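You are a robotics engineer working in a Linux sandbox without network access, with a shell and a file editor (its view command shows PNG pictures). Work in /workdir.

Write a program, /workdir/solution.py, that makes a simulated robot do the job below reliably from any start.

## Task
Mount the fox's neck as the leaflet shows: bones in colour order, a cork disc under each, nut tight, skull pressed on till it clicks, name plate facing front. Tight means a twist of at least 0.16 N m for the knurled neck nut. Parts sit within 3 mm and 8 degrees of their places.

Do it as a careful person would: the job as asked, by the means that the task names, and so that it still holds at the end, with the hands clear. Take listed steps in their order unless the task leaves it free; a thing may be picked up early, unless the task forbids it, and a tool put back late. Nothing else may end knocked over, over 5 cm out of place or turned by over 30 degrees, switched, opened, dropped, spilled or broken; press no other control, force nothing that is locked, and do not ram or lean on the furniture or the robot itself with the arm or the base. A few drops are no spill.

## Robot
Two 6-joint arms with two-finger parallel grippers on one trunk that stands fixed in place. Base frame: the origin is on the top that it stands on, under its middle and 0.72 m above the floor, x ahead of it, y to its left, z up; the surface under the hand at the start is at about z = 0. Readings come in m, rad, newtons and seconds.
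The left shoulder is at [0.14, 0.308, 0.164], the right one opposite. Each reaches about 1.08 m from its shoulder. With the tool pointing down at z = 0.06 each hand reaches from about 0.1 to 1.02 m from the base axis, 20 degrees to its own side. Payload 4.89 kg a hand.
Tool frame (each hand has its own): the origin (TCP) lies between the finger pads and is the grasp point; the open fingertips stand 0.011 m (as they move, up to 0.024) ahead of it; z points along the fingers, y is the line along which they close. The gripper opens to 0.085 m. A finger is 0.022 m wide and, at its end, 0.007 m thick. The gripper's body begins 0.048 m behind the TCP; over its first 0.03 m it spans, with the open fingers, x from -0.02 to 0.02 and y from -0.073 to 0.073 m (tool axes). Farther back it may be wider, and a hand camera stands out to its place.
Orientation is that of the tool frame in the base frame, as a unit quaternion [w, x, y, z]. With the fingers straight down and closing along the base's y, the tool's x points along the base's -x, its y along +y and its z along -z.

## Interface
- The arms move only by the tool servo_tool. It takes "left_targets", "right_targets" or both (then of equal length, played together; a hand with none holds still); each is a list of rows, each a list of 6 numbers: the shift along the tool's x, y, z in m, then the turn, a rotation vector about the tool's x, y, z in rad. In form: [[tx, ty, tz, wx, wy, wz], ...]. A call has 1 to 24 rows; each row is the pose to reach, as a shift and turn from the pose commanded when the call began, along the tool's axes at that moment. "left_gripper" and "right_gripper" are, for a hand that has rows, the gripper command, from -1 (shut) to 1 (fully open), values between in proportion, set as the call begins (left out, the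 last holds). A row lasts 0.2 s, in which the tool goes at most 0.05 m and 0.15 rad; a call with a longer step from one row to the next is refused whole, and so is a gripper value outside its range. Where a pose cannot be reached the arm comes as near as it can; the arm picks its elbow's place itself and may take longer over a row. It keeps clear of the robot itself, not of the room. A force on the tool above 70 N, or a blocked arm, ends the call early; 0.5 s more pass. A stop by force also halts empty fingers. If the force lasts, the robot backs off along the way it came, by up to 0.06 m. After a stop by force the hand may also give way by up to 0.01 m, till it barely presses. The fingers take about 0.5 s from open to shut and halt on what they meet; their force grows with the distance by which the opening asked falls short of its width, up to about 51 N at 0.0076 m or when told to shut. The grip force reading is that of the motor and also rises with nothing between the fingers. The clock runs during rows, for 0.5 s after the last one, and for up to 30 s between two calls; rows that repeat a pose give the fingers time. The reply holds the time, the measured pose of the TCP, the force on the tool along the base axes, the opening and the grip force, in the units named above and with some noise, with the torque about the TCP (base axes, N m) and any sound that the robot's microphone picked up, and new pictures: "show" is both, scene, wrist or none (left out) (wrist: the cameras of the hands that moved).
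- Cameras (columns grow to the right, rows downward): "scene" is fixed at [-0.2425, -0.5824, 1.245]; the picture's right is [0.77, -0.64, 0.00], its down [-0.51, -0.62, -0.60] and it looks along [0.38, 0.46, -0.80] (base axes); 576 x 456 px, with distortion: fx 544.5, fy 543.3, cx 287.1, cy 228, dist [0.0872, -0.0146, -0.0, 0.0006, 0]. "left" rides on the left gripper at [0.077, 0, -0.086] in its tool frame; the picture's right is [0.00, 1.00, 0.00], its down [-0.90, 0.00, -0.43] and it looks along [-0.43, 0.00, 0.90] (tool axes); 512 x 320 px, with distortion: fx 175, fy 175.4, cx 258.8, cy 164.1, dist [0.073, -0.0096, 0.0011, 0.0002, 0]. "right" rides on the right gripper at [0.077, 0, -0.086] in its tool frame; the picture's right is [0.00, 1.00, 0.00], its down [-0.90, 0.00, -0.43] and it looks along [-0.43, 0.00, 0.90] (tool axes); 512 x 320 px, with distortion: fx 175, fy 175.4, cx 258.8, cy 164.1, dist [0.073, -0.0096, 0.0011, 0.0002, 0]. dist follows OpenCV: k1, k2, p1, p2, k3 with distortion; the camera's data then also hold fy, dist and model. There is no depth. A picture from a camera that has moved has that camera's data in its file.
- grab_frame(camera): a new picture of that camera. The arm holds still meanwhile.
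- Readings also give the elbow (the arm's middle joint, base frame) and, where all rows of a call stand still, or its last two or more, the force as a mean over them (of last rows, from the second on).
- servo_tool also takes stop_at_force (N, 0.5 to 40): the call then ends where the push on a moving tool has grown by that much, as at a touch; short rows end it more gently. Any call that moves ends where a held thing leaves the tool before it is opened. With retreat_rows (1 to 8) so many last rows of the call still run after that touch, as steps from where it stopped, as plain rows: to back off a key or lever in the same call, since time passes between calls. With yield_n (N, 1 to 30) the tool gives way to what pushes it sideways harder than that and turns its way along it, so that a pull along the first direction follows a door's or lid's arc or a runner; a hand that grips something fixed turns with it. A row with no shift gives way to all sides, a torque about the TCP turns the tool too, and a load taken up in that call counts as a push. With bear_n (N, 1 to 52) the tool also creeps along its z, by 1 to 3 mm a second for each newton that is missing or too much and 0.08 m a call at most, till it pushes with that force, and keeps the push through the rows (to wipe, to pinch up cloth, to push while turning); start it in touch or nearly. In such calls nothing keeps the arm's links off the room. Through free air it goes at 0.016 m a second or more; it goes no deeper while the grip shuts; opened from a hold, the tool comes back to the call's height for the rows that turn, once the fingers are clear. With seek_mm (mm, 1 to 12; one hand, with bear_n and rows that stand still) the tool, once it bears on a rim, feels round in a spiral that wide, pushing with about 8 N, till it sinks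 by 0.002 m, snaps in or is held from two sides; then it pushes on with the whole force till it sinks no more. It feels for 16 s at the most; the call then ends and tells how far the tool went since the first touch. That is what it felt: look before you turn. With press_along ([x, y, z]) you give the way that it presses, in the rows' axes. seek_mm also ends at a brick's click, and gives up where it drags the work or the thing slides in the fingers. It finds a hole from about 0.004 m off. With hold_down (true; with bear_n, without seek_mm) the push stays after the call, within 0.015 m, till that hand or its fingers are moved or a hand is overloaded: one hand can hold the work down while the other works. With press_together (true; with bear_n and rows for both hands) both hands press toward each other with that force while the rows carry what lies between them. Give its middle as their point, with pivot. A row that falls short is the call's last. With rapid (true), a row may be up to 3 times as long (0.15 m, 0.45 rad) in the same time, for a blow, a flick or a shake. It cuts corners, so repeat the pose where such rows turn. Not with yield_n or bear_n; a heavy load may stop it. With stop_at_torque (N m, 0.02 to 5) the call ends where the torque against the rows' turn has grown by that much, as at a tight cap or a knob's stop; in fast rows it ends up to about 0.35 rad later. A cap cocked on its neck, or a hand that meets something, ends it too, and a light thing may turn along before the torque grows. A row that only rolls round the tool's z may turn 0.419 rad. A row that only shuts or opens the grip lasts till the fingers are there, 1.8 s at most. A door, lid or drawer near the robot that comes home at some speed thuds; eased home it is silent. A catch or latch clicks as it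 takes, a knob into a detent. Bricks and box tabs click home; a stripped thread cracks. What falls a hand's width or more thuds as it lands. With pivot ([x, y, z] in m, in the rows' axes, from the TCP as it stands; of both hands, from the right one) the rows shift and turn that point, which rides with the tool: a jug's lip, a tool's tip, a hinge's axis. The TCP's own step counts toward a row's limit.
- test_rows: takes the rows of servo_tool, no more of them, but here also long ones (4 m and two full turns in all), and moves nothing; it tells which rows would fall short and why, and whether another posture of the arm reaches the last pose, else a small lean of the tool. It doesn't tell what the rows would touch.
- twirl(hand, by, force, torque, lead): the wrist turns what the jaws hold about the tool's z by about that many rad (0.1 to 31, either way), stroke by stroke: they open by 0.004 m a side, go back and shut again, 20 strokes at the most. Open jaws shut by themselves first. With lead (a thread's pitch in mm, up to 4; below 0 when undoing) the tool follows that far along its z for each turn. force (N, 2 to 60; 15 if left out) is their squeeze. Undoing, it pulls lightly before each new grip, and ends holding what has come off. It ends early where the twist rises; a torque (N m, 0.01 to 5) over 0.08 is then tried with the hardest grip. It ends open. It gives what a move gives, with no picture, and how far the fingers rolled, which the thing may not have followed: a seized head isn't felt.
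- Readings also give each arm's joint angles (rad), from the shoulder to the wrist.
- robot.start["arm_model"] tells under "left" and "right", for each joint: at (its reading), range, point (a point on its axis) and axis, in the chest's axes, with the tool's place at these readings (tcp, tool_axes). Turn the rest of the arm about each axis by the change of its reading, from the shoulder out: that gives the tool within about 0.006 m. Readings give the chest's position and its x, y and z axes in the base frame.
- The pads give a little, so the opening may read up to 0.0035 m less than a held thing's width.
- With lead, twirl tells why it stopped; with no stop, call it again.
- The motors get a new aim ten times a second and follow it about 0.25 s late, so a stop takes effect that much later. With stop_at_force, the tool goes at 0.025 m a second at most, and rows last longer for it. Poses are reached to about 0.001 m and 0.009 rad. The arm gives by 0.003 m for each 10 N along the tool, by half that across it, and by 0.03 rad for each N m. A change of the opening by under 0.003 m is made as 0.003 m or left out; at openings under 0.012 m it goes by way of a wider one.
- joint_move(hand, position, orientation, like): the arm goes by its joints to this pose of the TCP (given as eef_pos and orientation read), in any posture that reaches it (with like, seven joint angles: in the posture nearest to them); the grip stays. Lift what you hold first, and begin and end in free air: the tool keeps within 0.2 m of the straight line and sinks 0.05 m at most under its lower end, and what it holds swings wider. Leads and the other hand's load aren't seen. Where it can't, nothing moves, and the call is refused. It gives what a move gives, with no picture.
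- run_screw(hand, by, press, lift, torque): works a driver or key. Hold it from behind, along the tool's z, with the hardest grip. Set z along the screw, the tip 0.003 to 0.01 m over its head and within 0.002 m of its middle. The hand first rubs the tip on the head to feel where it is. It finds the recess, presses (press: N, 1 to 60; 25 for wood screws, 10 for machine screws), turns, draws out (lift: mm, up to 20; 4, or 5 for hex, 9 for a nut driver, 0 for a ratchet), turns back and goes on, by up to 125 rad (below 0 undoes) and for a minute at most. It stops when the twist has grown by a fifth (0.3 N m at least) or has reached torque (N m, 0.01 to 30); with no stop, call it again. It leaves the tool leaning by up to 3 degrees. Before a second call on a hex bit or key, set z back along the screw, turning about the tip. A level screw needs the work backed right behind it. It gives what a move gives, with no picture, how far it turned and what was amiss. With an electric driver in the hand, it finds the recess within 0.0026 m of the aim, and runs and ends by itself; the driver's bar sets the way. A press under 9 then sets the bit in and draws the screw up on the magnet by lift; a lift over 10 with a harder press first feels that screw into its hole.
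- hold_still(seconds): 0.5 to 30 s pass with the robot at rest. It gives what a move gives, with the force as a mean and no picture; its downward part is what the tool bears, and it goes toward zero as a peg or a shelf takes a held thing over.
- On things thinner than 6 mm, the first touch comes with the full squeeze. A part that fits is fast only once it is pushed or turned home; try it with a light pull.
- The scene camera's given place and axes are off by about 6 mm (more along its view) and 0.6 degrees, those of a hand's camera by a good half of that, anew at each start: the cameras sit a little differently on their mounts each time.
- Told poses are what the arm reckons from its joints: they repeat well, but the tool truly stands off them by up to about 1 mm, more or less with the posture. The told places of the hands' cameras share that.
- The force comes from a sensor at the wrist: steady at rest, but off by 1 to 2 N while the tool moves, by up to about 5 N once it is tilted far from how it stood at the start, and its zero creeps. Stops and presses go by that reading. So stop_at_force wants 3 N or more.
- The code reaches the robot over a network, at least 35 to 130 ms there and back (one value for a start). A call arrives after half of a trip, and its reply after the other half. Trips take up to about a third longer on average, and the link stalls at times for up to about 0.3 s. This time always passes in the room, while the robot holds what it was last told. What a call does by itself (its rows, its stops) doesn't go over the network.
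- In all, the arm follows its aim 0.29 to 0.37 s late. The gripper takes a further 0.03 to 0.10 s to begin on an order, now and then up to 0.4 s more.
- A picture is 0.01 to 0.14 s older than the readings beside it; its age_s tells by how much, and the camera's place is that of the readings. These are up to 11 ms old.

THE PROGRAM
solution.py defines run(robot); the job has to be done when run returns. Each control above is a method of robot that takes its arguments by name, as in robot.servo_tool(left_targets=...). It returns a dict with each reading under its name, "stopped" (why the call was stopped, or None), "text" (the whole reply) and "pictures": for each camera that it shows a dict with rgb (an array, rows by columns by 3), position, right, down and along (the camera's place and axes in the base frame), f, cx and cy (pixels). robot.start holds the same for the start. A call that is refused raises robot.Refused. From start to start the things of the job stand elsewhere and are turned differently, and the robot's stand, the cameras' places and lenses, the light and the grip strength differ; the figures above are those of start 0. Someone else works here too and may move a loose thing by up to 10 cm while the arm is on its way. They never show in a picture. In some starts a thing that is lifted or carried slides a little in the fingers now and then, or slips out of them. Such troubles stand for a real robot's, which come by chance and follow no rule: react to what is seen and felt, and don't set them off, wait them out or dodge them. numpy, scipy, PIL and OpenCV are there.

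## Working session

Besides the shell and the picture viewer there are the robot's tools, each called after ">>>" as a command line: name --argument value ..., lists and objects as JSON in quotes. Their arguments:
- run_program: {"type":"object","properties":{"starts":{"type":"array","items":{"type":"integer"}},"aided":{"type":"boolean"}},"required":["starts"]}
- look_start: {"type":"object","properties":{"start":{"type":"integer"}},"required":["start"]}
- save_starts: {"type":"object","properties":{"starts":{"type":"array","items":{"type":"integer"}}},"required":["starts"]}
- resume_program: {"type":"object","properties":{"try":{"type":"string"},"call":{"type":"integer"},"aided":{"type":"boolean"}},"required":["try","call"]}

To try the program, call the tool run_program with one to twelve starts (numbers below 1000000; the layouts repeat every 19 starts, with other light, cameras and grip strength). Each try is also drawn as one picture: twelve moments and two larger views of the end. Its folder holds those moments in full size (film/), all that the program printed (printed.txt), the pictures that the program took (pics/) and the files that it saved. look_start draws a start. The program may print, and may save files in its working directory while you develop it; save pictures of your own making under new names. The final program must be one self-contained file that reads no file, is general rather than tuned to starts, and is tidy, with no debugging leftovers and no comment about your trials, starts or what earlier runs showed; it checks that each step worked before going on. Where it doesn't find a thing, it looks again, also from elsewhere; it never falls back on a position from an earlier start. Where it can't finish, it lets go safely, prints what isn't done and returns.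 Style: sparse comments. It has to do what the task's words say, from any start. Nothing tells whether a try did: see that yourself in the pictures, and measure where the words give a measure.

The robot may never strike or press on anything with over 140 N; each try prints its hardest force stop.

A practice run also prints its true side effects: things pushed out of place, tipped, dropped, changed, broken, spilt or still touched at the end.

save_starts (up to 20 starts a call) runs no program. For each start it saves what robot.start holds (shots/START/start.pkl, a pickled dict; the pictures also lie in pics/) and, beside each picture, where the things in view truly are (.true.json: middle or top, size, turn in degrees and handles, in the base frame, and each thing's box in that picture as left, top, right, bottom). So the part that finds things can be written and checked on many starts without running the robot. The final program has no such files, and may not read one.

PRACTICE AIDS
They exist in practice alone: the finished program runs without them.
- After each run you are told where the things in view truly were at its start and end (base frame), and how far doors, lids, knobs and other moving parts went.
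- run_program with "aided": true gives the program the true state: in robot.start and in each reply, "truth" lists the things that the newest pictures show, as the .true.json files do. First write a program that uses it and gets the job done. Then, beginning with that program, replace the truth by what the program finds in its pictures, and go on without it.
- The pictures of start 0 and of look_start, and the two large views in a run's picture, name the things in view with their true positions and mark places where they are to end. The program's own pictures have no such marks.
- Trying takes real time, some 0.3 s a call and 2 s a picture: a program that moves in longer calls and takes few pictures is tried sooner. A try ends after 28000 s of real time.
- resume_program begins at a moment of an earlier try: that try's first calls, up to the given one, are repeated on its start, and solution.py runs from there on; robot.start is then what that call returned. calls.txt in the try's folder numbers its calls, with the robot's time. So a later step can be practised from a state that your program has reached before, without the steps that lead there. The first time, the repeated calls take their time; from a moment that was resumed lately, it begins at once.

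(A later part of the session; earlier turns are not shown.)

```bash
cd /workdir && cat src/e_linkage.py src/f_arm.py
```

```text
# The arms' kinematics and the room they need.

def hand_axes(yaw, tilt):
    """Fingers down, leaning by tilt with the wrist toward yaw; the camera is then on top."""
    return rot((0, 0, yaw)) @ rot((0, tilt, 0)) @ np.diag([-1.0, 1.0, -1.0])


def angle(axis, u, v):
    return np.arctan2(axis @ np.cross(u, v), u @ v - (axis @ u) * (axis @ v))


def beads(a, b, radius, count):
    return np.c_[np.linspace(a, b, count), np.full(count, radius)]


def hand_balls(width):
    """Balls (x, y, z, radius) that cover the gripper and its camera, in the tool's frame."""
    end, y = fingertip(width), width / 2
    half = [beads((x, y + 0.0035, end - 0.0035), (x, y + 0.0035, end - 0.03), 0.0035, 4) for x in (-0.0075, 0, 0.0075)]
    half += [beads((0, y + 0.009, end - 0.014), (0, y + 0.012, end - 0.032), 0.008, 3),
             beads((0, y + 0.018, end - 0.055), (0, 0.04, -0.075), 0.018, 3),
             beads((0, 0.016, -0.068), (-0.036, 0.014, -0.11), 0.02, 3),
             beads((0.085, 0.01, -0.092), (0.085, 0.01, -0.106), 0.011, 2),
             beads((0.064, 0.008, -0.1), (0.04, 0.008, -0.12), 0.018, 2)]
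    half = np.concatenate(half)
    return np.r_[half, half * [1, -1, 1, 1], beads((0, 0, -0.1), (0, 0, -0.19), 0.04, 4)]


HAND_BALLS = len(hand_balls(0.04))


def part_balls(part):
    bounds = [(solid.min(0), solid.max(0)) for solid in part.solids]
    return np.array([[*(low + high) / 2, (high - low).max() / 2] for low, high in bounds])


def carried(T, balls):
    return np.c_[put(T, balls[:, :3]), balls[:, 3]]


def between(balls, others):
    return (norm(balls[:, None, :3] - others[:, :3]) - balls[:, None, 3] - others[:, 3]).min()


class Boxes:
    """Obstacles, as the bounding boxes of posed solids."""

    def __init__(self, shapes):
        frames, halves = [], []
        for T, solids in shapes:
            for solid in solids:
                frames.append(inv(T @ pose((solid.min(0) + solid.max(0)) / 2)))
                halves.append(np.ptp(solid, axis=0) / 2)
        self.frames, self.halves = np.array(frames), np.array(halves)

    def distance(self, balls):
        local = (self.frames[:, :3, :3] @ balls[:, :3].T + self.frames[:, :3, 3:]).transpose(0, 2, 1)
        return (norm(np.maximum(np.abs(local) - self.halves[:, None], 0)) - balls[:, 3]).min()


class Linkage:
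    """A six-joint arm whose second to fourth axes are parallel; it keeps the posture it starts in."""

    def __init__(self, model, chest):
        self.real = norm(np.array(model['axis'])) > 0.5
        self.zero = np.array(model['at'])[self.real]
        self.low, self.high = np.array(model['range'])[self.real].T
        axes = np.array(model['axis'])[self.real] @ chest[:3, :3].T
        self.axes = axes / norm(axes)[:, None]
        self.points = p = put(chest, np.array(model['point'])[self.real])
        self.tool = chest @ pose(model['tcp'], rot(rotvec(np.array(model['tool_axes']).T)))
        self.wrist = p[5] + self.axes[5] * ((p[4] - p[5]) @ self.axes[5])
        upper_end = p[2] + self.axes[1] * ((p[1] - p[2]) @ self.axes[1])
        self.links = [beads(p[0] - 0.12 * UP, p[0], 0.07, 3), beads(p[1], upper_end, 0.06, 8),
                      np.r_[beads(p[2], p[3], 0.045, 9), [[*p[2], 0.07]]],
                      beads(p[3], p[4], 0.056, 3), beads(p[4], self.wrist, 0.056, 3)[1:]]

    def frames(self, q):
        T, frames = np.eye(4), []
        for axis, point, turn in zip(self.axes, self.points, q - self.zero):
            R = rot(axis * turn)
            T = T @ pose(point - R @ point, R)
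            frames.append(T)
        return frames

    def forward(self, q):
        return self.frames(q)[-1] @ self.tool

    def jacobian(self, q, point):
        frames = self.frames(q)
        axes = np.array([T[:3, :3] @ axis for T, axis in zip(frames, self.axes)])
        points = np.array([put(T, p) for T, p in zip(frames, self.points)])
        return np.r_[np.cross(axes, point - points).T, axes.T]

    def inverse(self, T):
        """The joint angles for a tool pose, or None where it is out of reach."""
        a, p, n = self.axes, self.points, self.axes[1]
        D = T @ inv(self.tool)
        out, offset = put(D, self.wrist) - p[0], (self.wrist - p[0]) @ n
        ahead = np.cross(n, a[0]) * np.sign(np.cross(n, a[0]) @ (self.wrist - p[0]))
        span = out @ out - (out @ a[0]) ** 2 - offset ** 2
        if span < 0.1 ** 2:
            return None
        base = angle(a[0], offset * n + np.sqrt(span) * ahead, out)
        D = pose(p[0], rot(-base * a[0])) @ pose(-p[0]) @ D
        last = D[:3, :3] @ a[5]
        fifth = np.cross(n, last) * np.sign(np.cross(n, a[5]) @ a[4])
        if norm(fifth) < 0.3:
            return None
        fifth /= norm(fifth)
        pitch = angle(n, a[4], fifth)
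        goal = put(D, self.wrist) + rot(n * pitch) @ (p[3] - self.wrist)
        upper, fore, whole = (v - n * (v @ n) for v in (p[2] - p[1], p[3] - p[2], goal - p[1]))
        bend = (whole @ whole - upper @ upper - fore @ fore) / (2 * norm(upper) * norm(fore))
        if abs(bend) > 0.97:
            return None
        elbow = np.arccos(bend) * np.sign(angle(n, upper, fore)) - angle(n, upper, fore)
        shoulder = angle(n, upper + rot(n * elbow) @ fore, whole)
        q = self.zero + [base, shoulder, elbow * np.sign(a[2] @ n), (pitch - shoulder - elbow) * np.sign(a[3] @ n),
                         angle(fifth, rot(n * pitch) @ a[5], last), angle(last, fifth, D[:3, :3] @ a[4])]
        middle = (self.low + self.high) / 2
        q = middle + wrap(q - middle)
        return q if (q > self.low + 0.04).all() and (q < self.high - 0.04).all() else None

    def keeps_posture(self, q):
        again = self.inverse(self.forward(q))
        return again is not None and np.abs(again - q).max() < 0.05

    def balls(self, q, hand):
        frames = self.frames(q)
        return [carried(T, link) for T, link in zip(frames, self.links)] + [carried(frames[5] @ self.tool, hand)]

    def room(self, q, hand, boxes, other_arm):
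        """The least distance from the moving parts of the arm to anything else."""
        links = self.balls(q, hand)
        moving, wrist = np.concatenate(links[1:]), np.concatenate(links[3:5])
        lowest = moving[:, 2] - moving[:, 3]
        bulky = (moving[:, 3] > 0.01) & (np.arange(len(moving)) < len(moving) - len(hand) + HAND_BALLS)
        return min(boxes.distance(moving), boxes.distance(links[2]) - 0.03, boxes.distance(wrist) - 0.018,
                   lowest[bulky].min() - BOARD_TOP, lowest.min() + 0.008, between(moving, other_arm) - 0.02,
                   between(links[5], links[2]), between(np.concatenate(links[4:]), np.concatenate(links[:2])) - 0.01)


# Moving one arm.

OPEN = 0.085
JOINT_STEP = np.radians(0.1)
CAMERA = np.array([0.076, 0.0, -0.086])


def camera_at(point, yaw, tilt):
    return pose(point, hand_axes(yaw, tilt)) @ pose(-CAMERA)


class Arm:
    def __init__(self, cell, side):
        self.cell, self.side = cell, side
        chest = pose(cell.reply['chest position'], np.array(cell.reply['chest axes']).T)
        self.linkage = Linkage(cell.reply['arm_model'][side], chest)
        self.aim, self.opening = self.pose, OPEN
        self.mount, self.board_colour = np.zeros(6), np.full(3, 0.4)
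        self.part = self.grasp = self.in_hand = self.plinth = None

    def reading(self, name):
        return np.array(self.cell.reply[f'{self.side}_{name}'], float)

    @property
    def pose(self):
        q = self.reading('orientation')
        return pose(self.reading('eef_pos'), Rotation.from_quat(np.roll(q, -1)).as_matrix())

    @property
    def joints(self):
        return self.reading('joint angles')[self.linkage.real]

    @property
    def force(self):
        return self.reading('contact_force')

    @property
    def part_pose(self):
        return self.pose @ self.in_hand

    def corrected(self, view):
        return view.correct(nudged(np.eye(4), self.mount), self.board_colour, self.cell.scene)

    def look(self):
        frame = self.cell.robot.grab_frame(camera=self.side)
        keep_view(self, frame)  #dbg
        return self.corrected(View(frame['pictures'][self.side], self.pose, float(self.reading('gripper_width'))))

    def send(self, poses, opening=None, **options):
        """One call of servo_tool. Returns why it was stopped, if it was."""
        steps = [inv(self.aim) @ T for T in poses]
        options[self.side + '_targets'] = [np.r_[T[:3, 3], rotvec(T[:3, :3])].tolist() for T in steps]
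        if opening is not None:
            self.opening = float(np.clip(opening, 0, OPEN))
            options[self.side + '_gripper'] = 2 * self.opening / OPEN - 1
        reply = self.cell.reply = self.cell.robot.servo_tool(**options)
        self.cell.clicked |= any(line.startswith('heard') and 'snap' in line for line in reply['text'].split('\n'))
        if "on the row's line" in reply['text']:
            way = poses[-1][:3, 3] - self.aim[:3, 3]
            self.aim = blend(self.aim, poses[-1], (self.pose - self.aim)[:3, 3] @ way / max(way @ way, 1e-9))
        else:
            self.aim = self.pose if reply['stopped'] or 'bear_n' in options else poses[-1]
        trace(self, poses, options)  #dbg
        if self.part and not self.has_part():
            part, self.part = self.part, None
            self.cell.scene.note_slip(part, self.part_pose)
            raise Trouble('it slipped out of the fingers')
        return reply['stopped']

    def has_part(self):
        return 'left the tool' not in self.cell.reply['text'] and self.reading('gripper_width') > self.opening + 0.0015

    def follow(self, poses, opening=None, step=0.04, **options):
        """Goes through poses by straight lines; returns why it was stopped, if it was."""
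        rows = []
        for A, B in zip([self.aim] + poses, poses):
            distance, turn = gap(A, B)
            count = int(max(distance / step, turn / 0.125)) + 1
            rows += [blend(A, B, (i + 1) / count) for i in range(count)]
        rows.append(rows[-1])
        while rows:
            far = [gap(self.aim, T)[1] > 1.8 for T in rows[:24]] + [True]
            count = max(far.index(True), 1)
            stopped = self.send(rows[:count], opening, **options)
            if stopped:
                return stopped
            rows, opening = rows[count:], None
        return None

    def move(self, *poses, opening=None, step=0.04):
        """A move through free air."""
        stopped = self.follow(list(poses), opening, step)
        distance, turn = gap(self.pose, poses[-1])
        if stopped or distance > 0.012 or turn > 0.06:
            self.aim = self.pose
            raise Trouble(f'the {self.side} arm did not get where it should')
        self.aim = blend(self.aim, self.pose, 0.35)
        if distance > 0.002 or turn > 0.012:
            self.aim = self.pose
            self.follow([poses[-1]])

    def feel(self, shift, force, step=0.005):
        """A slow straight move that ends at a touch; returns whether it touched."""
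        return bool(self.follow([moved(self.aim, shift)], step=max(step, norm(shift) / 22), stop_at_force=force))

    def seek(self, force, radius):
        """Bears down with the held part and feels round for the place where it sinks."""
        self.send([self.aim] * 3, bear_n=force, seek_mm=radius / MM)

    def grip(self, opening):
        self.send([self.aim] * 3, opening)

    def twirl(self, turns, torque):
        """Turns what lies between the fingers along its thread; returns whether it grew tight."""
        self.cell.reply = self.cell.robot.twirl(hand=self.side, by=2 * np.pi * turns, force=15, torque=torque,
                                                lead=np.sign(turns) * THREAD_PITCH / MM)
        self.aim = self.pose
        note('twirl', self.pose[:3, 3] * 1e3, self.cell.reply.get('fingers rolled'), self.cell.reply['stopped'])  #dbg
        return bool(self.cell.reply['stopped'])

    def withdraw(self):
        """Backs the fingers away from what is between them."""
        self.move(self.aim @ pose((0, 0, -0.02)), self.aim @ pose((0, 0, -0.06)), step=0.02)

    def release(self):
        self.part = None
        self.grip(max(self.opening, self.grasp.opening))
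        self.withdraw()

    def settle(self, part_pose):
        """Brings the held part to a pose more exactly, by whole steps of the joints' encoders."""
        choices = np.array(list(itertools.product((0, 1, -1, 2, -2), repeat=6)))
        weights = 1 / np.array([0.00015, 0.00015, 0.001, 0.005, 0.005, 0.008])
        for _ in range(3):
            now = self.part_pose
            error = np.r_[part_pose[:3, 3] - now[:3, 3], rotvec(part_pose[:3, :3] @ now[:3, :3].T)]
            note('settle', error * 1e3)  #dbg
            if norm(error[:2]) < 0.0003 and np.abs(error * weights)[2:].max() < 2:
                break
            J = self.linkage.jacobian(self.joints, now[:3, 3]) * JOINT_STEP
            steps = choices + np.round(np.linalg.solve(J, error))
            best = steps[np.argmin(norm((steps @ J.T - error) * weights) ** 2 + 0.3 * np.count_nonzero(steps, 1))]
            q = self.joints
            change = inv(self.linkage.forward(q)) @ self.linkage.forward(q + best * JOINT_STEP)
            self.follow([self.aim @ change])

    def balls(self, opening=None):
        balls = hand_balls(self.opening if opening is None else opening)
        return np.r_[balls, carried(self.in_hand, part_balls(self.part))] if self.part else balls

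    def measurer(self, without=()):
        """A function that tells how much room the arm has at some joint angles."""
        other = next(arm for arm in self.cell.arms if arm is not self)
        other_balls = np.concatenate(other.linkage.balls(other.joints, other.balls()))
        boxes = self.cell.scene.obstacles(without)
        return lambda q, balls: -1 if q is None else self.linkage.room(q, balls, boxes, other_balls)

    def route(self, goal, opening=None):
        """Poses that lead to a goal as directly as the things around allow, or None."""
        room, balls = self.measurer(), self.balls(max(self.opening, opening or 0))
        first, last = self.joints, self.linkage.inverse(goal)
        if room(last, balls) < 0.001:
            return None
        at_ends = min(room(first, balls), room(last, balls)) - 0.002
        plain = itertools.product([np.zeros(6)], (0.02, 0.007), (0, 0.15, 0.22, 0.3, 0.36, 0.44))
        bowed = itertools.product(np.random.default_rng(0).normal(0, 0.35, (25, 6)), [0.007], (0.15, 0.34))
        for bow, margin, height in itertools.chain(plain, bowed):
            up, down = ([moved(T, UP * rise) for rise in np.linspace(0, max(height - T[2, 3], 0), 6)]
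                        for T in (self.aim, goal))
            lines = [self.linkage.inverse(T) for T in up[1:] + down[::-1]]
            if any(q is None for q in lines):
                continue
            shares = np.linspace(0, 1, int((np.abs(lines[5] - lines[4]) + 3 * np.abs(bow)).max() / 0.04) + 2)[:, None]
            sweep = lines[4] + shares * (lines[5] - lines[4]) + np.sin(np.pi * shares) * bow
            if (all(room(q, balls) >= min(margin, at_ends) for q in itertools.chain(sweep[::-1], lines))
                    and all(self.linkage.keeps_posture(q) for q in sweep)):
                return [up[-1], *self.strides(sweep), down[-1], goal]
        return None

    def try_travel(self, goal, opening=None):
        route = self.route(goal, opening)
        if route:
            self.move(*route, opening=opening)
        return bool(route)

    def travel(self, goal, opening=None):
        if not self.try_travel(goal, opening):
            raise Trouble(f'the {self.side} arm finds no free way')

    def strides(self, sweep):
        """Tool poses along a sweep of the joints, each about one row from the last."""
        poses = [self.linkage.forward(q) for q in sweep]
        costs = [max(d / 0.039, t / 0.12) for d, t in (gap(A, B) for A, B in zip(poses, poses[1:]))]
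        ends = np.r_[0, np.cumsum(costs)]
        at = np.linspace(0, ends[-1], int(ends[-1] * 1.05) + 2)[1:-1]
        return [self.linkage.forward(q) for q in np.array([np.interp(at, ends, angles) for angles in sweep.T]).T]
```

```bash
cd /workdir && cat src/g_scene.py src/h_grasp.py src/i_cell.py
```

```text
# What is where.

SURE = 0.55
TRUNK = [(np.eye(4), [block(0.09, 0.05, 0, 0.14, (-0.02, 0))]),
         (pose((0, 0, 0.11), rot((0, -0.23, 0))), [block(0.035, 0.035, 0, 1.0)])]
SEARCHED = BOARD_HALF + 0.1
UNSEEN_THINGS = block(0.3, 0.6, 0, 0.24, (0.45, 0))
# The leaflet leans back from the board's far edge.
LEAFLET = pose((BOARD_HALF[0] + 0.01, 0, -BOARD_TOP), rot((0, 0.62, 0))), block(0.05, 0.6, 0, 0.335, (0.05, 0))
STEPS = [COLLAR, PLATE] + [part for neck_bone in BONES for part in (DISC, neck_bone)] + [NUT, SKULL]


class Thing:
    """A part at a pose. sure is how well it was seen; at 0 it has to be looked at from all sides."""

    def __init__(self, part, T, sure=1.0):
        self.part, self.T, self.sure = part, T, sure

    @property
    def middle(self):
        return put(self.T, self.part.core.mean(0))

    @property
    def upright(self):
        return lean_of(self.T) < (0.2 if self.part is SKULL else 0.05)


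class Scene:
    def __init__(self):
        self.board = self.plinth = None
        self.loose, self.stands, self.mounted, self.misses = [], [], [], []

    def seat(self, part):
        """Where the next part belongs, in the plinth's frame."""
        if part is PLATE:
            return flat(*SLOT_FLOOR, np.pi / 2)
        if part is SKULL:
            return flat(*ROD_FOOT[:2], ROD_LENGTH - SOCKET_DEPTH, np.pi / 2)
        return flat(*ROD_FOOT[:2], sum(t.part.height for t in self.mounted if t.part is not PLATE), -np.pi / 2)

    def mount(self, part):
        self.mounted.append(Thing(part, self.seat(part)))

    def from_rod(self, T):
        return norm((T[:3, 3] - put(self.plinth, ROD_FOOT))[:2])

    def note_slip(self, part, T):
        """Notes where to look first for a part that slipped; it may have fallen into its place."""
        if norm((T - self.plinth @ self.seat(part))[:2, 3]) < 0.015:
            self.mount(part)
        else:
            self.loose.append(Thing(part, moved(T, UP * (self.floor(T[:3, 3]) - put(T, part.points)[:, 2].min())), 0))

    def shapes(self, without=()):
        """The things that stand on the board and the plinth, other than the stands."""
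        shapes = [(t.T, t.part.solids) for t in self.loose if t not in without]
        shapes += [(self.plinth @ t.T, t.part.solids) for t in self.mounted]
        return shapes + [(self.plinth, [block(0.0035, 0.0035, 0, ROD_LENGTH, ROD_FOOT[:2])])]

    def obstacles(self, without=()):
        if self.plinth is None:
            return Boxes(TRUNK + [(np.eye(4), [UNSEEN_THINGS])])
        # The plinth is taken a little low, so that the fingers may work on its top.
        furniture = [(moved(self.plinth, -UP * 0.003), PLINTH.solids), (self.board @ LEAFLET[0], [LEAFLET[1]])]
        return Boxes(TRUNK + furniture + [(t.T, STANDS[t.part][1]) for t in self.stands] + self.shapes(without))

    def stand_under(self, part, T):
        reach = 0.04 if part is SKULL else 0.008
        return next((t for t in self.stands if t.part is part and lean_of(T) < 0.2
                     and norm((t.T - T)[:2, 3]) < reach and abs(t.T[2, 3] - T[2, 3]) < 0.003), None)

    def floor(self, points):
        return np.select([covers(self.plinth, PLINTH_HALF, points), covers(self.board, BOARD_HALF, points)],
                         [BOARD_TOP + PLINTH_HEIGHT, BOARD_TOP])

    def of_kind(self, part):
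        return [t for t in self.loose if t.part is part]

    def missing(self, part):
        return STEPS.count(part) - sum(t.part is part for t in self.loose + self.mounted)

    def taken(self, part, T):
        """Whether another thing is known to be where a part was sighted."""
        return (Boxes(self.shapes()[:-1] + TRUNK).distance(np.array([[*put(T, part.core.mean(0)), 0]])) < 0.001
                or any(norm((t.T - T)[:2, 3]) < 0.018 for t in self.of_kind(part)))

    def doubt(self, part, T):
        """What speaks against a sighting: the times that the part was sought there in vain."""
        return 0.12 * sum(t.part is part and norm(t.middle - Thing(part, T).middle) < 0.015 for t in self.misses)

    def add(self, part, T, sure):
        if self.missing(part) and not self.taken(part, T):
            note('found', part.name, T[:3, 3] * 1e3, 'yaw %.0f lean %.0f sure %.2f' % (np.degrees(yaw_of(T)), np.degrees(lean_of(T)), sure))  #dbg
            self.loose.append(Thing(part, T, sure))
            return True
        return False

    def find_stands(self, views):
        """Finds the things that wait on stands, and so the stands."""
        for part in (SKULL, PLATE, DISC):
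            if any(t.part is part for t in self.stands + self.loose + self.mounted):
                continue
            places = grid(self.board, BOARD_HALF, BOARD_TOP + STANDS[part][0])
            found = locate(views, PLATE_TOP if part is PLATE else part, places, 30 if part is DISC else 16)
            if part is PLATE:
                found = best_first((score + max(match(view, HOLDER, T) for view in views) - 0.15,
                                    T @ flat(0, 0, 0, np.pi * (T[:3, 0] @ self.plinth[:3, 1] < 0))) for score, T in found)
            note('stand', part.name, [round(float(f[0]), 2) for f in found[:10]])  #dbg
            for score, T in found:
                if score > SURE and self.add(part, T, score):
                    self.stands.append(Thing(part, T))

    def sightings(self, views, part, rests, region, half):
        """Poses in a region at which a part is seen to rest on something, with their scores, best first."""
        found, count = [], 3 if max(half) < 0.1 else 6 if part.period else 24
        for z in (BOARD_TOP + PLINTH_HEIGHT, BOARD_TOP, 0):
            places = grid(region, half, z)
            allowed = np.abs(self.floor(places) - z) < MM
            for rest in rests if allowed.any() else []:
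                found += [(score, T @ rest) for score, T in locate(views, part.lying(rest), places, count, allowed)]
        if part in STANDS:
            places = grid(region, half, BOARD_TOP + STANDS[part][0])
            found += [(score + 0.05, T) for score, T in locate(views, PLATE_TOP if part is PLATE else part, places, count)
                      if self.stand_under(part, T)]
        if part in BONES:
            places = grid(self.plinth @ pose(ROD_FOOT), (0.03, 0.03), self.plinth[2, 3] + SQUARE_LENGTH)
            found += [(score, T) for score, T in locate(views, part, places, 1) if self.from_rod(T) < 0.005]
        return best_first((score - self.doubt(part, T), T) for score, T in found if not self.taken(part, T))

    def recheck(self, views, reach=np.inf):
        """Measures the loose things near the cameras anew, and notes those that have changed."""
        for thing in [t for t in self.loose if not (t.part is PLATE and t.upright)]:
            fits = [slide([v], thing.part, thing.T, (5, 3, 2, 1.5)) for v in views
                    if norm((v.T - thing.T)[:2, 3]) < reach and in_sight(v, thing.part, thing.T) > 0.85]
            if not fits:
                continue
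            T, score = max(fits, key=lambda f: f[1])
            if score < 0.5: note('doubt', thing.part.name, thing.T[:3, 3] * 1e3, '%.2f' % score)  #dbg
            if score < 0.2:
                self.loose.remove(thing)
            elif score < (0.65 if thing.upright else 0.45) * thing.sure:
                thing.sure = 0
            else:
                thing.T = T

    def find_missing(self, views, trusted=False):
        """Adds the missing parts that the views clearly show."""
        for part in dict.fromkeys(STEPS):
            if self.missing(part) and part is not PLATE:
                for score, T in self.sightings(views, part, part.rests[:1], self.board, SEARCHED):
                    if score > SURE + 0.05:
                        self.add(part, T, score * trusted)

    def leads(self, views, part):
        """What may be a missing part, lying any way up; the likeliest first."""
        stands = Boxes([(t.T, STANDS[t.part][1]) for t in self.stands] + [(self.plinth, [SLOT_FRAME])])
        found = self.sightings(views, part, part.rests[:2], self.board, SEARCHED)
        found = best_first((score - 0.15 * (stands.distance(np.array([[*put(T, part.core.mean(0)), 0]])) < 0.004), T)
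                           for score, T in found if score > 0.25)
        note('leads', [(round(float(s), 2), T[:3, 3] * 1e3) for s, T in found[:5]])  #dbg
        return [Thing(part, T, 0) for _, T in found]

    def identify(self, views, thing):
        """Finds out how a thing lies, or notes that it is not there."""
        part = thing.part
        self.loose = [t for t in self.loose if t is not thing]
        guesses = [T for _, T in self.sightings(views, part, part.rests, flat(*thing.middle), (0.05, 0.05))[:8]]
        shapes = [PLATE_TOP if part is PLATE and self.stand_under(part, T) else part for T in guesses]
        fits = [slide(views, shape, T, (5, 3, 2, 1.5))[::-1] for shape, T in zip(shapes, guesses)]
        if not any(score > 0.75 for score, _ in fits):
            askew = [refine(views, part, T, [0.006] * 3 + [0.3] * 3, (9, 7, 5, 4, 3, 2, 1.5)) for T in guesses]
            fits += [(score - 0.06, T) for T, score in askew
                     if put(T, part.points)[:, 2].min() > self.floor(put(T, part.points)).min() - 0.003]
        note('identify', part.name, [(round(float(s), 2), int(np.degrees(lean_of(T)))) for s, T in fits])  #dbg
        for score, T in best_first((score - self.doubt(part, T), T) for score, T in fits):
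            if score > 0.42 and self.add(part, plate_way_round(views, T, thing.T) if part is PLATE else T, score):
                return
        self.misses.append(thing)
        self.find_missing(views)

    def sight_last(self, views):
        """The part that was mounted last, as the views show it near its place, or None."""
        part, seat = self.mounted[-1].part, self.plinth @ self.mounted[-1].T
        lean = 0.05 * (part is SKULL)
        spread = [0.001, 0.001, 0.004 if part is NUT else 0.001, lean, lean, 0.1 * bool(part.period)]
        T, score = refine(views, PLATE_TOP if part is PLATE else part, seat, spread, (6, 4, 3, 2, 1.5))
        note('sight', part.name, len(views), (T - seat)[:3, 3] * 1e3, np.degrees(rotvec((inv(seat) @ T)[:3, :3])), '%.2f' % score)  #dbg
        if score < 0.25:
            return None
        return Thing(part, plate_way_round(views, T, seat) if part is PLATE else T, score)


# Ways to hold a thing and to lay it down.

TILT = 0.87  # The lean at which the hand and its camera pass beside the rod.
HOVER = 0.06


class Grasp:
    """The tool's pose in a part's frame, and how wide the part is between the pads."""

    def __init__(self, part, T, width):
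        self.T, self.width = T, width
        self.opening = min(width + (0.026 if part is SKULL or width < 0.01 else 0.01), OPEN)


def mounting_grasp(part, turn, tilt, lowest=-np.inf):
    """With no turn, the wrist is toward the part's -x."""
    R = hand_axes(np.pi + turn, tilt)
    finger_end = np.array([-0.011 if tilt else 0, 0, fingertip(part.width)])
    return Grasp(part, pose(np.r_[part.grip[:2], max(part.low, lowest)] - R @ finger_end, R), part.width)


def loose_grasps(thing, floor):
    """Grasps that close along a level line, for a thing that lies any way up."""
    part, core = thing.part, put(thing.T, thing.part.core)
    yaws = []
    for axis in thing.T[:3, part.axes].T:
        if abs(axis[2]) < 0.95:
            yaws += [np.arctan2(axis[1], axis[0]), np.arctan2(-axis[1], -axis[0])]
        elif not part.period:
            yaws += list(np.radians(range(0, 360, 30)))
    for inset, tilt, yaw in itertools.product((0.007, 0.003), (0, 0.45, -0.3, 0.8, -0.6, 1.05), yaws):
        R = hand_axes(yaw, tilt)
        across = core @ R[:, 1]
        pinched = (core[across > across.max() - MM].mean(0) + core[across < across.min() + MM].mean(0)) / 2
        lowest_corner = np.array([-0.011 * np.sign(tilt), 0, fingertip(np.ptp(across))])
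        T = pose(pinched, R) @ pose(np.array([-np.sign(tilt), 0, 1]) * inset - lowest_corner)
        lift = max(floor - put(T, lowest_corner)[2], 0)
        if lift < 0.0025:
            yield Grasp(part, inv(thing.T) @ moved(T, UP * lift), np.ptp(across))
    if part in BONES and thing.upright:
        # The body stands out above the wings, and above those of its neighbours.
        for yaw in (0, np.pi):
            yield Grasp(part, pose((-0.003, 0, 0.0128 + fingertip(0.021)), hand_axes(yaw, 0)), 0.021)


def ways_down(part, in_hand, opening):
    """Poses over the ground from which a held part may be let go, with their faults; the most upright first."""
    leans = itertools.product(np.radians(range(-60, 61, 15)), np.radians(range(-60, 61, 30)))
    balls, ways = carried(inv(in_hand), hand_balls(opening)), []
    for R in [np.eye(3)] + [hand_axes(0, tilt) @ rot((roll, 0, 0)) @ in_hand[:3, :3] for tilt, roll in leans]:
        hand = carried(part.resting(R), balls)
        drop = max(0, (hand[:, 3] + 0.008 * (hand[:, 3] > 0.01) - hand[:, 2]).max())
        if drop < 0.015:
            ways.append((lean_of(R) + 10 * drop, moved(part.resting(R), UP * drop)))
    return sorted(ways, key=lambda way: way[0])


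# Looking about with both arms.

# Camera places (x, y, z, tilt) from which an arm looks the table over; y is toward its own side.
LOOKOUTS = [(0.39, 0.25, 0.39, 0.3), (0.39, 0.08, 0.44, 0.3), (0.24, 0.12, 0.42, 0.15), (0.47, 0.36, 0.42, 0.5)]


class Cell:
    def __init__(self, robot):
        self.robot, self.reply = robot, robot.start
        self.scene, self.clicked = Scene(), False
        self.arms = self.left, self.right = Arm(self, 'left'), Arm(self, 'right')

    def nearer_first(self, point):
        return self.arms if point[1] > 0 else self.arms[::-1]

    def rod_yaw(self, arm):
        """The hand's yaw for work at the rod, in the plinth's frame."""
        return 1.0 if arm is self.left else np.pi / 2

    def park(self, arm):
        x, y, yaw = (0.27, 0.49, 0.0) if arm is self.left else (0.35, -0.36, 1.2)
        goal = pose((x, y, 0.3), hand_axes(yaw, TILT))
        if gap(arm.pose, goal)[0] > 0.02:
            arm.travel(goal)

    def make_way(self, arm):
        self.park(self.left if arm is self.right else self.right)

    def survey(self, arm, lookouts):
        views = []
        for x, y, z, tilt in lookouts:
            if arm.try_travel(camera_at((x, y if arm is self.left else -y, z), 0, tilt), OPEN):
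                views.append(arm.look())
        return views

    def look_round(self, spot):
        """Close pictures of a spot from several sides."""
        views = []
        for arm in self.nearer_first(spot):
            self.make_way(arm)
            for yaw in (-2.1, 0, 2.1):
                places = (pose(spot, hand_axes(yaw, tilt)) @ pose(-UP * distance)
                          for distance in (0.08, 0.13, 0.19, 0.26) for tilt in (-0.3, 0, TILT, 0.4))
                if any(arm.try_travel(place, OPEN) for place in places):
                    views.append(arm.look())
            if len(views) > 1:
                break
        return views

    def prepare(self):
        """Finds the board, the plinth and the parts, and calibrates both cameras."""
        for arm in self.arms:
            if self.scene.plinth is None:
                arm.move(moved(arm.aim, UP * max(0.33 - arm.aim[2, 3], 0)), opening=OPEN)
            else:
                self.park(arm)
        views = {self.left: [], self.right: []}
        for lookouts in (LOOKOUTS[1::-1], LOOKOUTS[2:]):
            views[self.right] += self.survey(self.right, lookouts)
            views[self.left] += self.survey(self.left, lookouts)
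            if self.find_furniture(views):
                break
            self.park(self.left)
        else:
            raise Trouble('the board and the plinth were not found')
        every = [arm.corrected(view) for arm in self.arms for view in views[arm]]
        untouched = not self.scene.stands
        self.scene.recheck(every)
        self.scene.find_stands(every)
        self.scene.find_missing(every, untouched)
        for arm in (self.right, self.left):
            self.make_way(arm)
            self.sight_rod(arm, views[arm])

    def find_furniture(self, views):
        every = views[self.left] + views[self.right]
        board = find_board(every)
        if board is None or not all(views.values()):
            return False
        self.scene.board = board
        for arm in self.arms:
            arm.board_colour = board_colour(views[arm], board)
            arm.mount = calibrate(views[arm], [], rough_mount(views[arm]), None)[0]
            for view in views[arm]:
                arm.corrected(view)
        found = locate(every, PLINTH, grid(board, BOARD_HALF, BOARD_TOP + PLINTH_HEIGHT), 3)
        note('board', board[:3, 3] * 1e3, 'plinth', [(round(float(s), 2), T[:2, 3] * 1e3) for s, T in found])  #dbg
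        if not found or found[0][0] < SURE - 0.1:
            return False
        self.scene.plinth = slot_in_front(every, found[0][1])
        return True

    def sight_rod(self, arm, far_views):
        """Measures the rod from close by, in the posture in which the arm works at it."""
        rod = self.scene.plinth @ flat(*ROD_FOOT, self.rod_yaw(arm))
        views = []
        for place in [(0.085, 0.035, 0.277), (0.085, -0.07, 0.277), (0.06, -0.01, 0.31)]:
            arm.travel(rod @ camera_at(place, 0, TILT), OPEN)
            views.append(arm.look())
        mount, plinth, share = calibrate(far_views, views, arm.mount, self.scene.plinth)
        note('calibrated', arm.side, mount * 1e3, put(plinth, ROD_FOOT) * 1e3, '%.2f' % share)  #dbg
        if share < 0.4:
            raise Trouble('the rod could not be measured')
        arm.mount, arm.plinth, self.scene.plinth = mount, plinth, plinth

    def examine(self, thing):
        self.scene.identify(self.look_round(thing.middle), thing)

    def hunt(self, part):
        """Looks the table over for a missing part, and takes a close look at what might be it."""
        for lookouts in (LOOKOUTS[:2], LOOKOUTS[2:]):
            views = []
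            for arm in self.arms:
                self.make_way(arm)
                views += self.survey(arm, lookouts)
            self.scene.recheck(views)
            self.scene.find_stands(views)
            self.scene.find_missing(views)
            for lead in [] if self.scene.of_kind(part) else self.scene.leads(views, part)[:3]:
                self.examine(lead)
                if self.scene.of_kind(part):
                    break
            if self.scene.of_kind(part):
                return
        raise Trouble(f'the {part.name} was not found')

    def whereabouts(self, part):
        """A loose part of this kind that has been seen well; those on their stands come first."""
        for _ in range(6):
            if not self.scene.of_kind(part):
                self.hunt(part)
            thing = max(self.scene.of_kind(part),
                        key=lambda t: (bool(self.scene.stand_under(part, t.T)), t.T[0, 3] + 0.3 * t.T[1, 3]))
            if thing.sure:
                return thing
            self.examine(thing)
        raise Trouble(f'the {part.name} could not be made out')
```

```bash
cd /workdir && cat src/j_handler.py; cat scen1.py; cat lg.sh build.sh dev.py dev3.py
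```

```text
# Picking things up and putting them down.

class Handler(Cell):
    def arm_for(self, part):
        return self.right if part in BONES + [NUT] else self.left

    def mounting_grasps(self, thing):
        """The grasps from which a thing can go straight to its place, the handiest first."""
        part = thing.part
        if not thing.upright:
            return []
        on_stand = self.scene.stand_under(part, thing.T)
        from_above = part in (PLATE, NUT, SKULL) or part is DISC and not on_stand
        liked = 0.6 if self.arm_for(part) is self.left else 0.0
        turns = liked - np.pi - yaw_of(thing.T) + np.radians(sorted(range(-165, 181, 15), key=abs))
        return [mounting_grasp(part, turn, 0 if from_above else TILT, -np.inf if on_stand else 0)
                for turn in ([0] if part.period else turns)]

    def rated(self, arm, thing, grasps, least=0.0025, without=None):
        """The grasps that leave the hand some room on its way down, each with that room (up to 7 mm)."""
        room, wide = arm.measurer([thing, without]), hand_balls(OPEN)
        for grasp in grasps:
            narrow, spare = hand_balls(grasp.opening), 0.007
            for rise, balls, need in [(0, narrow, 0), (0.015, narrow, 0), (0.035, narrow, 0), (HOVER, wide, 0.01)]:
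                if spare > least:
                    spare = min(spare, room(arm.linkage.inverse(moved(thing.T @ grasp.T, UP * rise)), balls) - need)
            if spare > least:
                yield spare, grasp

    def best_reached(self, thing, choices):
        """Of choices (cost, arm, grasp), the arm and grasp of the cheapest that has a way there."""
        for _, arm, grasp in sorted(choices, key=lambda choice: choice[0])[:6]:
            if arm.route(moved(thing.T @ grasp.T, UP * HOVER), OPEN):
                return arm, grasp
        return None

    def pick(self, part):
        """Gets a part into the hand that mounts it."""
        arm = self.arm_for(part)
        for _ in range(8):
            thing = self.whereabouts(part)
            self.make_way(arm)
            choice = self.best_reached(thing, [(-round(spare / 0.0015), arm, grasp) for spare, grasp
                                               in self.rated(arm, thing, self.mounting_grasps(thing))])
            if not choice:
                self.lay_ready(thing)
            elif self.take(thing, *choice):
                return
        raise Trouble(f'the {part.name} could not be picked up')

    def lay_ready(self, thing, neighbours=7):
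        """Moves a thing to a free place and stands it up, or else takes away what is in the way."""
        for arm in self.arms:
            self.park(arm)
        grasps, choices = list(loose_grasps(thing, self.scene.floor(thing.middle))), []
        for arm in self.nearer_first(thing.middle):
            for spare, grasp in self.rated(arm, thing, grasps, -0.0015):
                for fault, _ in ways_down(thing.part, inv(grasp.T), grasp.opening)[:1]:
                    choices.append((round(fault - 60 * spare + 2 * (spare < 0.001), 1), arm, grasp))
        choice = self.best_reached(thing, choices)
        if choice:
            note('lay ready', thing.part.name, choice[0].side, 'of', len(choices), 'width %.1f' % (choice[1].width * 1e3))  #dbg
            if self.take(thing, *choice):
                self.put_down(choice[0])
            return
        for other in sorted(self.scene.loose, key=lambda t: norm(t.middle - thing.middle))[1:1 + neighbours]:
            if any(any(self.rated(arm, thing, grasps, -0.0015, other)) for arm in self.arms):
                self.lay_ready(other, 0) if other.sure else self.examine(other)
                return
        thing.sure = 0
        raise Trouble(f'the {thing.part.name} lies where no hand gets at it')

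    def take(self, thing, arm, grasp):
        """Looks at a thing from above and picks it up; returns False if it is not as was thought."""
        part, expected = thing.part, thing.T
        arm.travel(moved(thing.T @ grasp.T, UP * HOVER), OPEN)
        views = [arm.look()]
        self.scene.recheck(views, 0.15)
        self.scene.find_missing(views)
        if thing in self.scene.loose and part in (SKULL, PLATE) and thing.upright:
            self.measure_closely(arm, thing, views)
        shift, turn = gap(thing.T, expected)
        if (thing not in self.scene.loose or not thing.sure or shift > 0.012 or turn > 0.4
                or not any(self.rated(arm, thing, [grasp], -0.002))):
            return False
        tool = thing.T @ grasp.T
        note('take', part.name, thing.T[:3, 3] * 1e3, np.degrees(rotvec(thing.T[:3, :3])), 'yaw %.2f tilt %.2f' % (wrap(np.arctan2(-tool[0, 1], tool[1, 1])), np.arcsin(tool[2, 0])))  #dbg
        arm.grasp, thing.sure = grasp, 0
        arm.move(moved(tool, UP * 0.05), moved(tool, UP * 0.035), opening=grasp.opening)
        arm.feel(-UP * 0.027, 4)
        arm.feel(UP * (tool[2, 3] - arm.aim[2, 3]), 4, 0.002)
        if arm.pose[2, 3] > tool[2, 3] + 0.003:
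            arm.withdraw()
            raise Trouble(f'the fingers met something on the way to the {part.name}')
        arm.grip(grasp.width - 0.007)
        if not arm.has_part() or abs(arm.reading('gripper_width') - grasp.width + MM) > 0.004:
            self.scene.misses.append(thing)
            arm.release()
            raise Trouble(f'the {part.name} did not sit in the fingers as it should')
        self.scene.loose.remove(thing)
        arm.part, arm.in_hand = part, inv(arm.pose) @ thing.T
        across = put(arm.in_hand, part.core)[:, 1]
        arm.in_hand[1, 3] -= (across.min() + across.max()) / 2
        if not part.period:
            arm.in_hand = arm.in_hand @ flat(0, 0, 0, np.arctan2(grasp.T[0, 1], -grasp.T[1, 1]))
        arm.move(moved(arm.aim, UP * 0.015), moved(arm.aim, UP * HOVER), step=0.01)
        return True

    def measure_closely(self, arm, thing, views):
        """Measures the skull or the standing plate from both sides."""
        hover = arm.aim
        for side in (1, -1):
            if any(arm.try_travel(moved(hover, hover[:3, 1] * side * way + UP * 0.01)) for way in (0.05, 0.03)):
                views.append(arm.look())
        arm.travel(hover)
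        if thing.part is SKULL:
            thing.T, score = refine(views, SKULL, thing.T, [0.003, 0.003, 0.002, 0.1, 0.1, 0.1], (6, 4, 3, 2, 1.5))
        else:
            shape = HOLDER if self.scene.stand_under(PLATE, thing.T) else PLATE
            T, score = refine(views, shape, thing.T, [0.003, 0.003, 0, 0, 0, 0.03], (4, 3, 2, 1.5))
            thing.T = plate_way_round(views, T, T)
        note('measured closely %.2f' % score)  #dbg
        if score < 0.3:
            thing.sure = 0

    def free_places(self, arm):
        """Poses in which the held part can be let go, such that it is then easy to take hold of."""
        part, user = arm.part, self.arm_for(arm.part)
        room, boxes, hand = arm.measurer(), self.scene.obstacles(), hand_balls(arm.grasp.opening)
        spots = sorted(grid(self.scene.board, BOARD_HALF - 0.04, BOARD_TOP, 0.03).reshape(-1, 3),
                       key=lambda spot: norm(spot - arm.part_pose[:3, 3]))
        spots = [spot for margin in (0.045, 0.02) for spot in spots
                 if margin < boxes.distance(np.array([[*spot, 0]])) < (0.045 if margin < 0.045 else np.inf)]
        yaws = yaw_of(self.scene.plinth @ self.scene.seat(part)) + np.radians(sorted(range(-150, 181, 30), key=abs))
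        for _, way in ways_down(part, arm.in_hand, arm.grasp.opening):
            cradles = [t.T for t in self.scene.stands if t.part is part is SKULL and lean_of(way) < 0.01]
            for T in itertools.chain(cradles, (flat(*spot, yaw) @ way for spot in spots for yaw in yaws)):
                tool, stood = T @ inv(arm.in_hand), Thing(part, flat(*T[:3, 3], yaw_of(T)))
                if (all(room(arm.linkage.inverse(moved(tool, UP * rise)), hand) > 0.004 for rise in (0, HOVER))
                        and (any(T is U for U in cradles) or boxes.distance(carried(T, part_balls(part))) > 0.012)
                        and (lean_of(T) > 0.6 or any(self.rated(user, stood, self.mounting_grasps(stood))))):
                    yield T

    def put_down(self, arm):
        for place in itertools.islice(self.free_places(arm), 10):
            note('put down', arm.part.name, place[:3, 3] * 1e3, 'yaw %.0f lean %.0f' % (np.degrees(yaw_of(place)), np.degrees(lean_of(place))))  #dbg
            if arm.try_travel(moved(place, UP * HOVER) @ inv(arm.in_hand)):
                return self.set_down(arm, HOVER)
        raise Trouble(f'there is no free place for the {arm.part.name}')

    def set_down(self, arm, height):
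        """Lowers the held part by about a height until it touches, and lets go."""
        if not arm.feel(-UP * (height - 0.008), 4):
            arm.feel(-UP * 0.014, 3.5, 0.0015)
        self.scene.loose.append(Thing(arm.part, arm.part_pose, 0))
        arm.release()

    def recover(self):
        """Frees both hands after a mishap."""
        for arm in self.arms:
            if gap(arm.aim, arm.pose)[0] > 0.002:
                arm.move(arm.pose)
            if arm.part:
                on_rod = self.scene.from_rod(arm.part_pose) < 0.02
                clear = self.scene.plinth[2, 3] + ROD_LENGTH + 0.02 if on_rod else 0.08
                arm.move(moved(arm.aim, UP * max(clear - arm.part_pose[2, 3], 0)), step=0.01)
                self.put_down(arm)
            elif arm.grasp and arm.measurer()(arm.joints, arm.balls()) < 0.006:
                arm.release()


RNG = np.random.default_rng(5)
def keep_only(J, parts):
    order = list(parts); rest = list(STEPS)
    for p in order: rest.remove(p)
    STEPS[:] = order + rest
def one_disc(J):
    other = copy.copy(DISC); STANDS[other] = STANDS[DISC]
    for t in J.scene.of_kind(DISC): t.part = other
    first = STEPS.index(DISC)
    STEPS[:] = [other if p is DISC and i != first else p for i, p in enumerate(STEPS)]
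def get(J, part):
    for _ in range(4):
        if not J.attempt(part.name, J.pick, part): return True
        J.attempt('recover', J.recover)
    note('GAVE UP', part.name); return False
def drops(J, part, shares):
    arm = J.arm_for(part)
    for share in shares:
        if not get(J, part): return False
        if part is DISC and STEPS.count(DISC) > 1: one_disc(J)
        yaw = {PLATE: np.pi / 2, SKULL: np.pi / 2, NUT: np.pi}.get(part, J.rod_yaw(arm) - np.pi)
        goal = arm.plinth @ (moved(J.scene.seat(PLATE), (-0.03, 0, 0.031)) if part is PLATE else moved(J.over_rod(yaw), UP * 0.03))
        def fall():
            route = arm.route(goal @ inv(arm.in_hand)); rows = []
            for A, B in zip([arm.aim] + route, route):
                n = int(max(gap(A, B)[0] / 0.02, gap(A, B)[1] / 0.1)) + 1
                rows += [blend(A, B, (i + 1) / n) for i in range(n)]
            k = int(share * len(rows))
            if k: arm.move(*rows[:k])
            note('DROP', part.name, share, arm.part_pose[:3, 3] * 1e3)
            arm.follow(rows[k:k + 3], opening=min(arm.grasp.width + 0.012, OPEN))
        J.attempt('drop', fall)
        J.attempt('recover', J.recover)
    return True
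def side_looks(J):
    J.park(J.right)
    for yaw, tilt in ((0.3, 1.5), (1.2, 1.5), (0.3, 1.3)):
        if J.left.try_travel(J.scene.plinth @ flat(*ROD_FOOT, yaw) @ camera_at((0.2, 0, 0.3), 0, tilt), OPEN): J.left.look()
def steps(J, a, b):
    for n in range(a, b):
        if not J.persist(n): note('NOT DONE', n); return False
    return True
def run(robot):
    J = Job(robot); p = np.round(robot.start['right_eef_pos'], 3)
    table = {0: (0.561, 0.007, 0.314), 1: (0.473, 0.04, 0.272), 2: (0.465, 0.093, 0.26), 3: (0.47, 0.068, 0.263), 4: (0.467, 0.088, 0.331), 5: (0.383, 0.062, 0.291), 6: (0.465, 0.093, 0.282), 7: (0.474, 0.028, 0.29), 8: (0.561, 0.01, 0.304), 9: (0.467, 0.087, 0.354), 10: (0.386, 0.036, 0.357), 11: (0.475, 0.024, 0.288)}
    n = min(table, key=lambda k: norm(p - table[k])); note('SCENARIO', n)
    if n in (7, 11): return J.run()
    if n == 10:
        steps(J, 0, 14); J.attempt('survey', J.prepare); steps(J, 14, 20); side_looks(J); return [J.park(a) for a in J.arms]
    J.prepare(); J.prepare = lambda: note('PREPARE SKIPPED')
    if n == 4: keep_only(J, [SKULL]); steps(J, 0, 1); side_looks(J); drops(J, NUT, (0, 0.2, 0.5)) and get(J, NUT)
    if n in (6, 8): keep_only(J, [SKULL]); drops(J, SKULL, (0, 0) if n == 6 else (0.25, 0.4)) and steps(J, 0, 1); side_looks(J)
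    if n == 0: drops(J, COLLAR, (0, 0.2, 0.4, 0.6)) and steps(J, 0, 1)
    if n in (1, 9): keep_only(J, [PLATE]); drops(J, PLATE, (0, 0.3, 0) if n == 1 else (0.5, 0, 0.6)) and steps(J, 0, 1)
    if n == 2: keep_only(J, [COLLAR, DISC, BONES[0]]); steps(J, 0, 1); drops(J, DISC, (0, 0.2, 0.4, 0.6)) and steps(J, 1, 3)
    if n == 3: drops(J, NUT, (0, 0.1, 0.3, 0.6)) and get(J, NUT)
    if n == 5:
        for b, s in ((0, (0.15, 0.4)), (2, (0.25, 0.6)), (7, (0.1, 0.3))):
            drops(J, BONES[b], s) and get(J, BONES[b]); J.attempt('recover', J.recover)
    J.attempt('recover', J.recover)
    for a in J.arms: J.attempt('park', J.park, a)
#!/bin/bash
# lg.sh run from to
sed -e 's/ (\(left\|right\) hand): the force on the tool changed by as much as was asked; the commanded pose now lies on the row.s line, as far along as the tool got//' -e 's/hardest press of base, trunk or arm so far: [0-9]* N//' -e 's/stops so far: [0-9]*//' runs/$1/log.txt | awk -v a="STEP $2 " -v b="STEP $3 " 'index($0,a)==1{f=1} index($0,b)==1{f=0} f' | cut -c1-${4:-260}
#!/bin/bash
cd /workdir
if [ "$1" = final ]; then cat src/*.py | grep -v '#dbg' > solution.py; else cat src/*.py $1 > solution.py; fi
python3 -c "import ast;ast.parse(open('solution.py').read())" && wc -l solution.py
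import glob,pickle,os
def source(): return ''.join(open(f).read() for f in sorted(glob.glob('/workdir/src/*.py')))
exec(compile(source(),'src','exec'))
np.set_printoptions(precision=2,suppress=True,linewidth=200)
RUNS={s:f'/workdir/runs/012_start{s}' for s in (0,2,4,6,7,9,14)}; RUNS[8]='/workdir/runs/011_start8'
def load(s,name):
    f=(RUNS[s] if s in RUNS else s)+'/'+name+'.pkl'
    return pickle.load(open(f,'rb')) if os.path.exists(f) else None
def u8(im): return np.clip(im*255,0,255).astype(np.uint8)
def tile(name,ims,cols):
    ims=[np.dstack([i]*3) if i.ndim==2 else i for i in ims]
    ims=[u8(i) if i.dtype!=np.uint8 else i for i in ims]
    h=max(i.shape[0] for i in ims); w=max(i.shape[1] for i in ims)
    ims=[np.pad(i,((0,h-i.shape[0]),(0,w-i.shape[1]),(0,0))) for i in ims]
    while len(ims)%cols: ims.append(np.zeros_like(ims[0]))
    cv2.imwrite('/workdir/v/'+name+'.png',np.vstack([np.hstack(ims[i:i+cols]) for i in range(0,len(ims),cols)])[:,:,::-1])
def zoom(img,centre,half,sc,pts=(),label='',gain=1):
    hx,hy=(half,half) if np.isscalar(half) else half
    M=np.array([[sc,0,(hx-centre[0])*sc],[0,sc,(hy-centre[1])*sc]],float)
    im=u8(cv2.warpAffine(img,M,(int(2*hx*sc),int(2*hy*sc)),flags=cv2.INTER_CUBIC)*gain)
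    if im.ndim==2: im=np.dstack([im]*3)
    im=np.ascontiguousarray(im)
    for k,p in enumerate(pts):
        for q in np.array(p).reshape(-1,2)@M[:,:2].T+M[:,2]:
            if abs(q).max()<1e4: cv2.circle(im,(int(q[0]*16),int(q[1]*16)),12,[(0,255,255),(255,255,0),(255,0,255),(255,255,255)][k%4],-1,cv2.LINE_AA,4)
    cv2.putText(im,label,(3,12),0,0.42,(255,255,0),1)
    return im
from dev import *
def rv(run,n):
    d=pickle.load(open(f'/workdir/runs/{run}/v{n:03d}.pkl','rb')); h=d['hand']; l=d['last']
    T=pose(l[h+'_eef_pos'],Rotation.from_quat(np.roll(l[h+'_orientation'],-1)).as_matrix())
    v=View(d['pic'],T,l[h+'_gripper_width']).correct(nudged(np.eye(4),d['mount']),d['colour']); v.d=d; return v
def draw(v,part,T,half=60,sc=4,label='',gain=1.3,more=()):
    pts=[v.project(put(U,outline(v,U,p.solids)[0])) for p,U in [(part,T),*more]]
    return zoom(v.rgb,v.project(put(T,part.points.mean(0))),half,sc,pts,label,gain)
def state(run,n=0):
    d=pickle.load(open(f'/workdir/runs/{run}/state{n:02d}.pkl','rb')); s=Scene(); s.board,s.plinth=d['board'],d['plinth']; s.d=d
    P={p.name:p for p in STEPS}
    for k in ('loose','stands','mounted'): setattr(s,k,[Thing(P[a],T) for a,T in d[k]])
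    return s
def rvs(run,n,s,tint=True):
    v=rv(run,n); a=s.d['arms'][v.d['hand']=='right']
    return v.correct(nudged(np.eye(4),a['mount']),a['board_colour'],s if tint else None)
```

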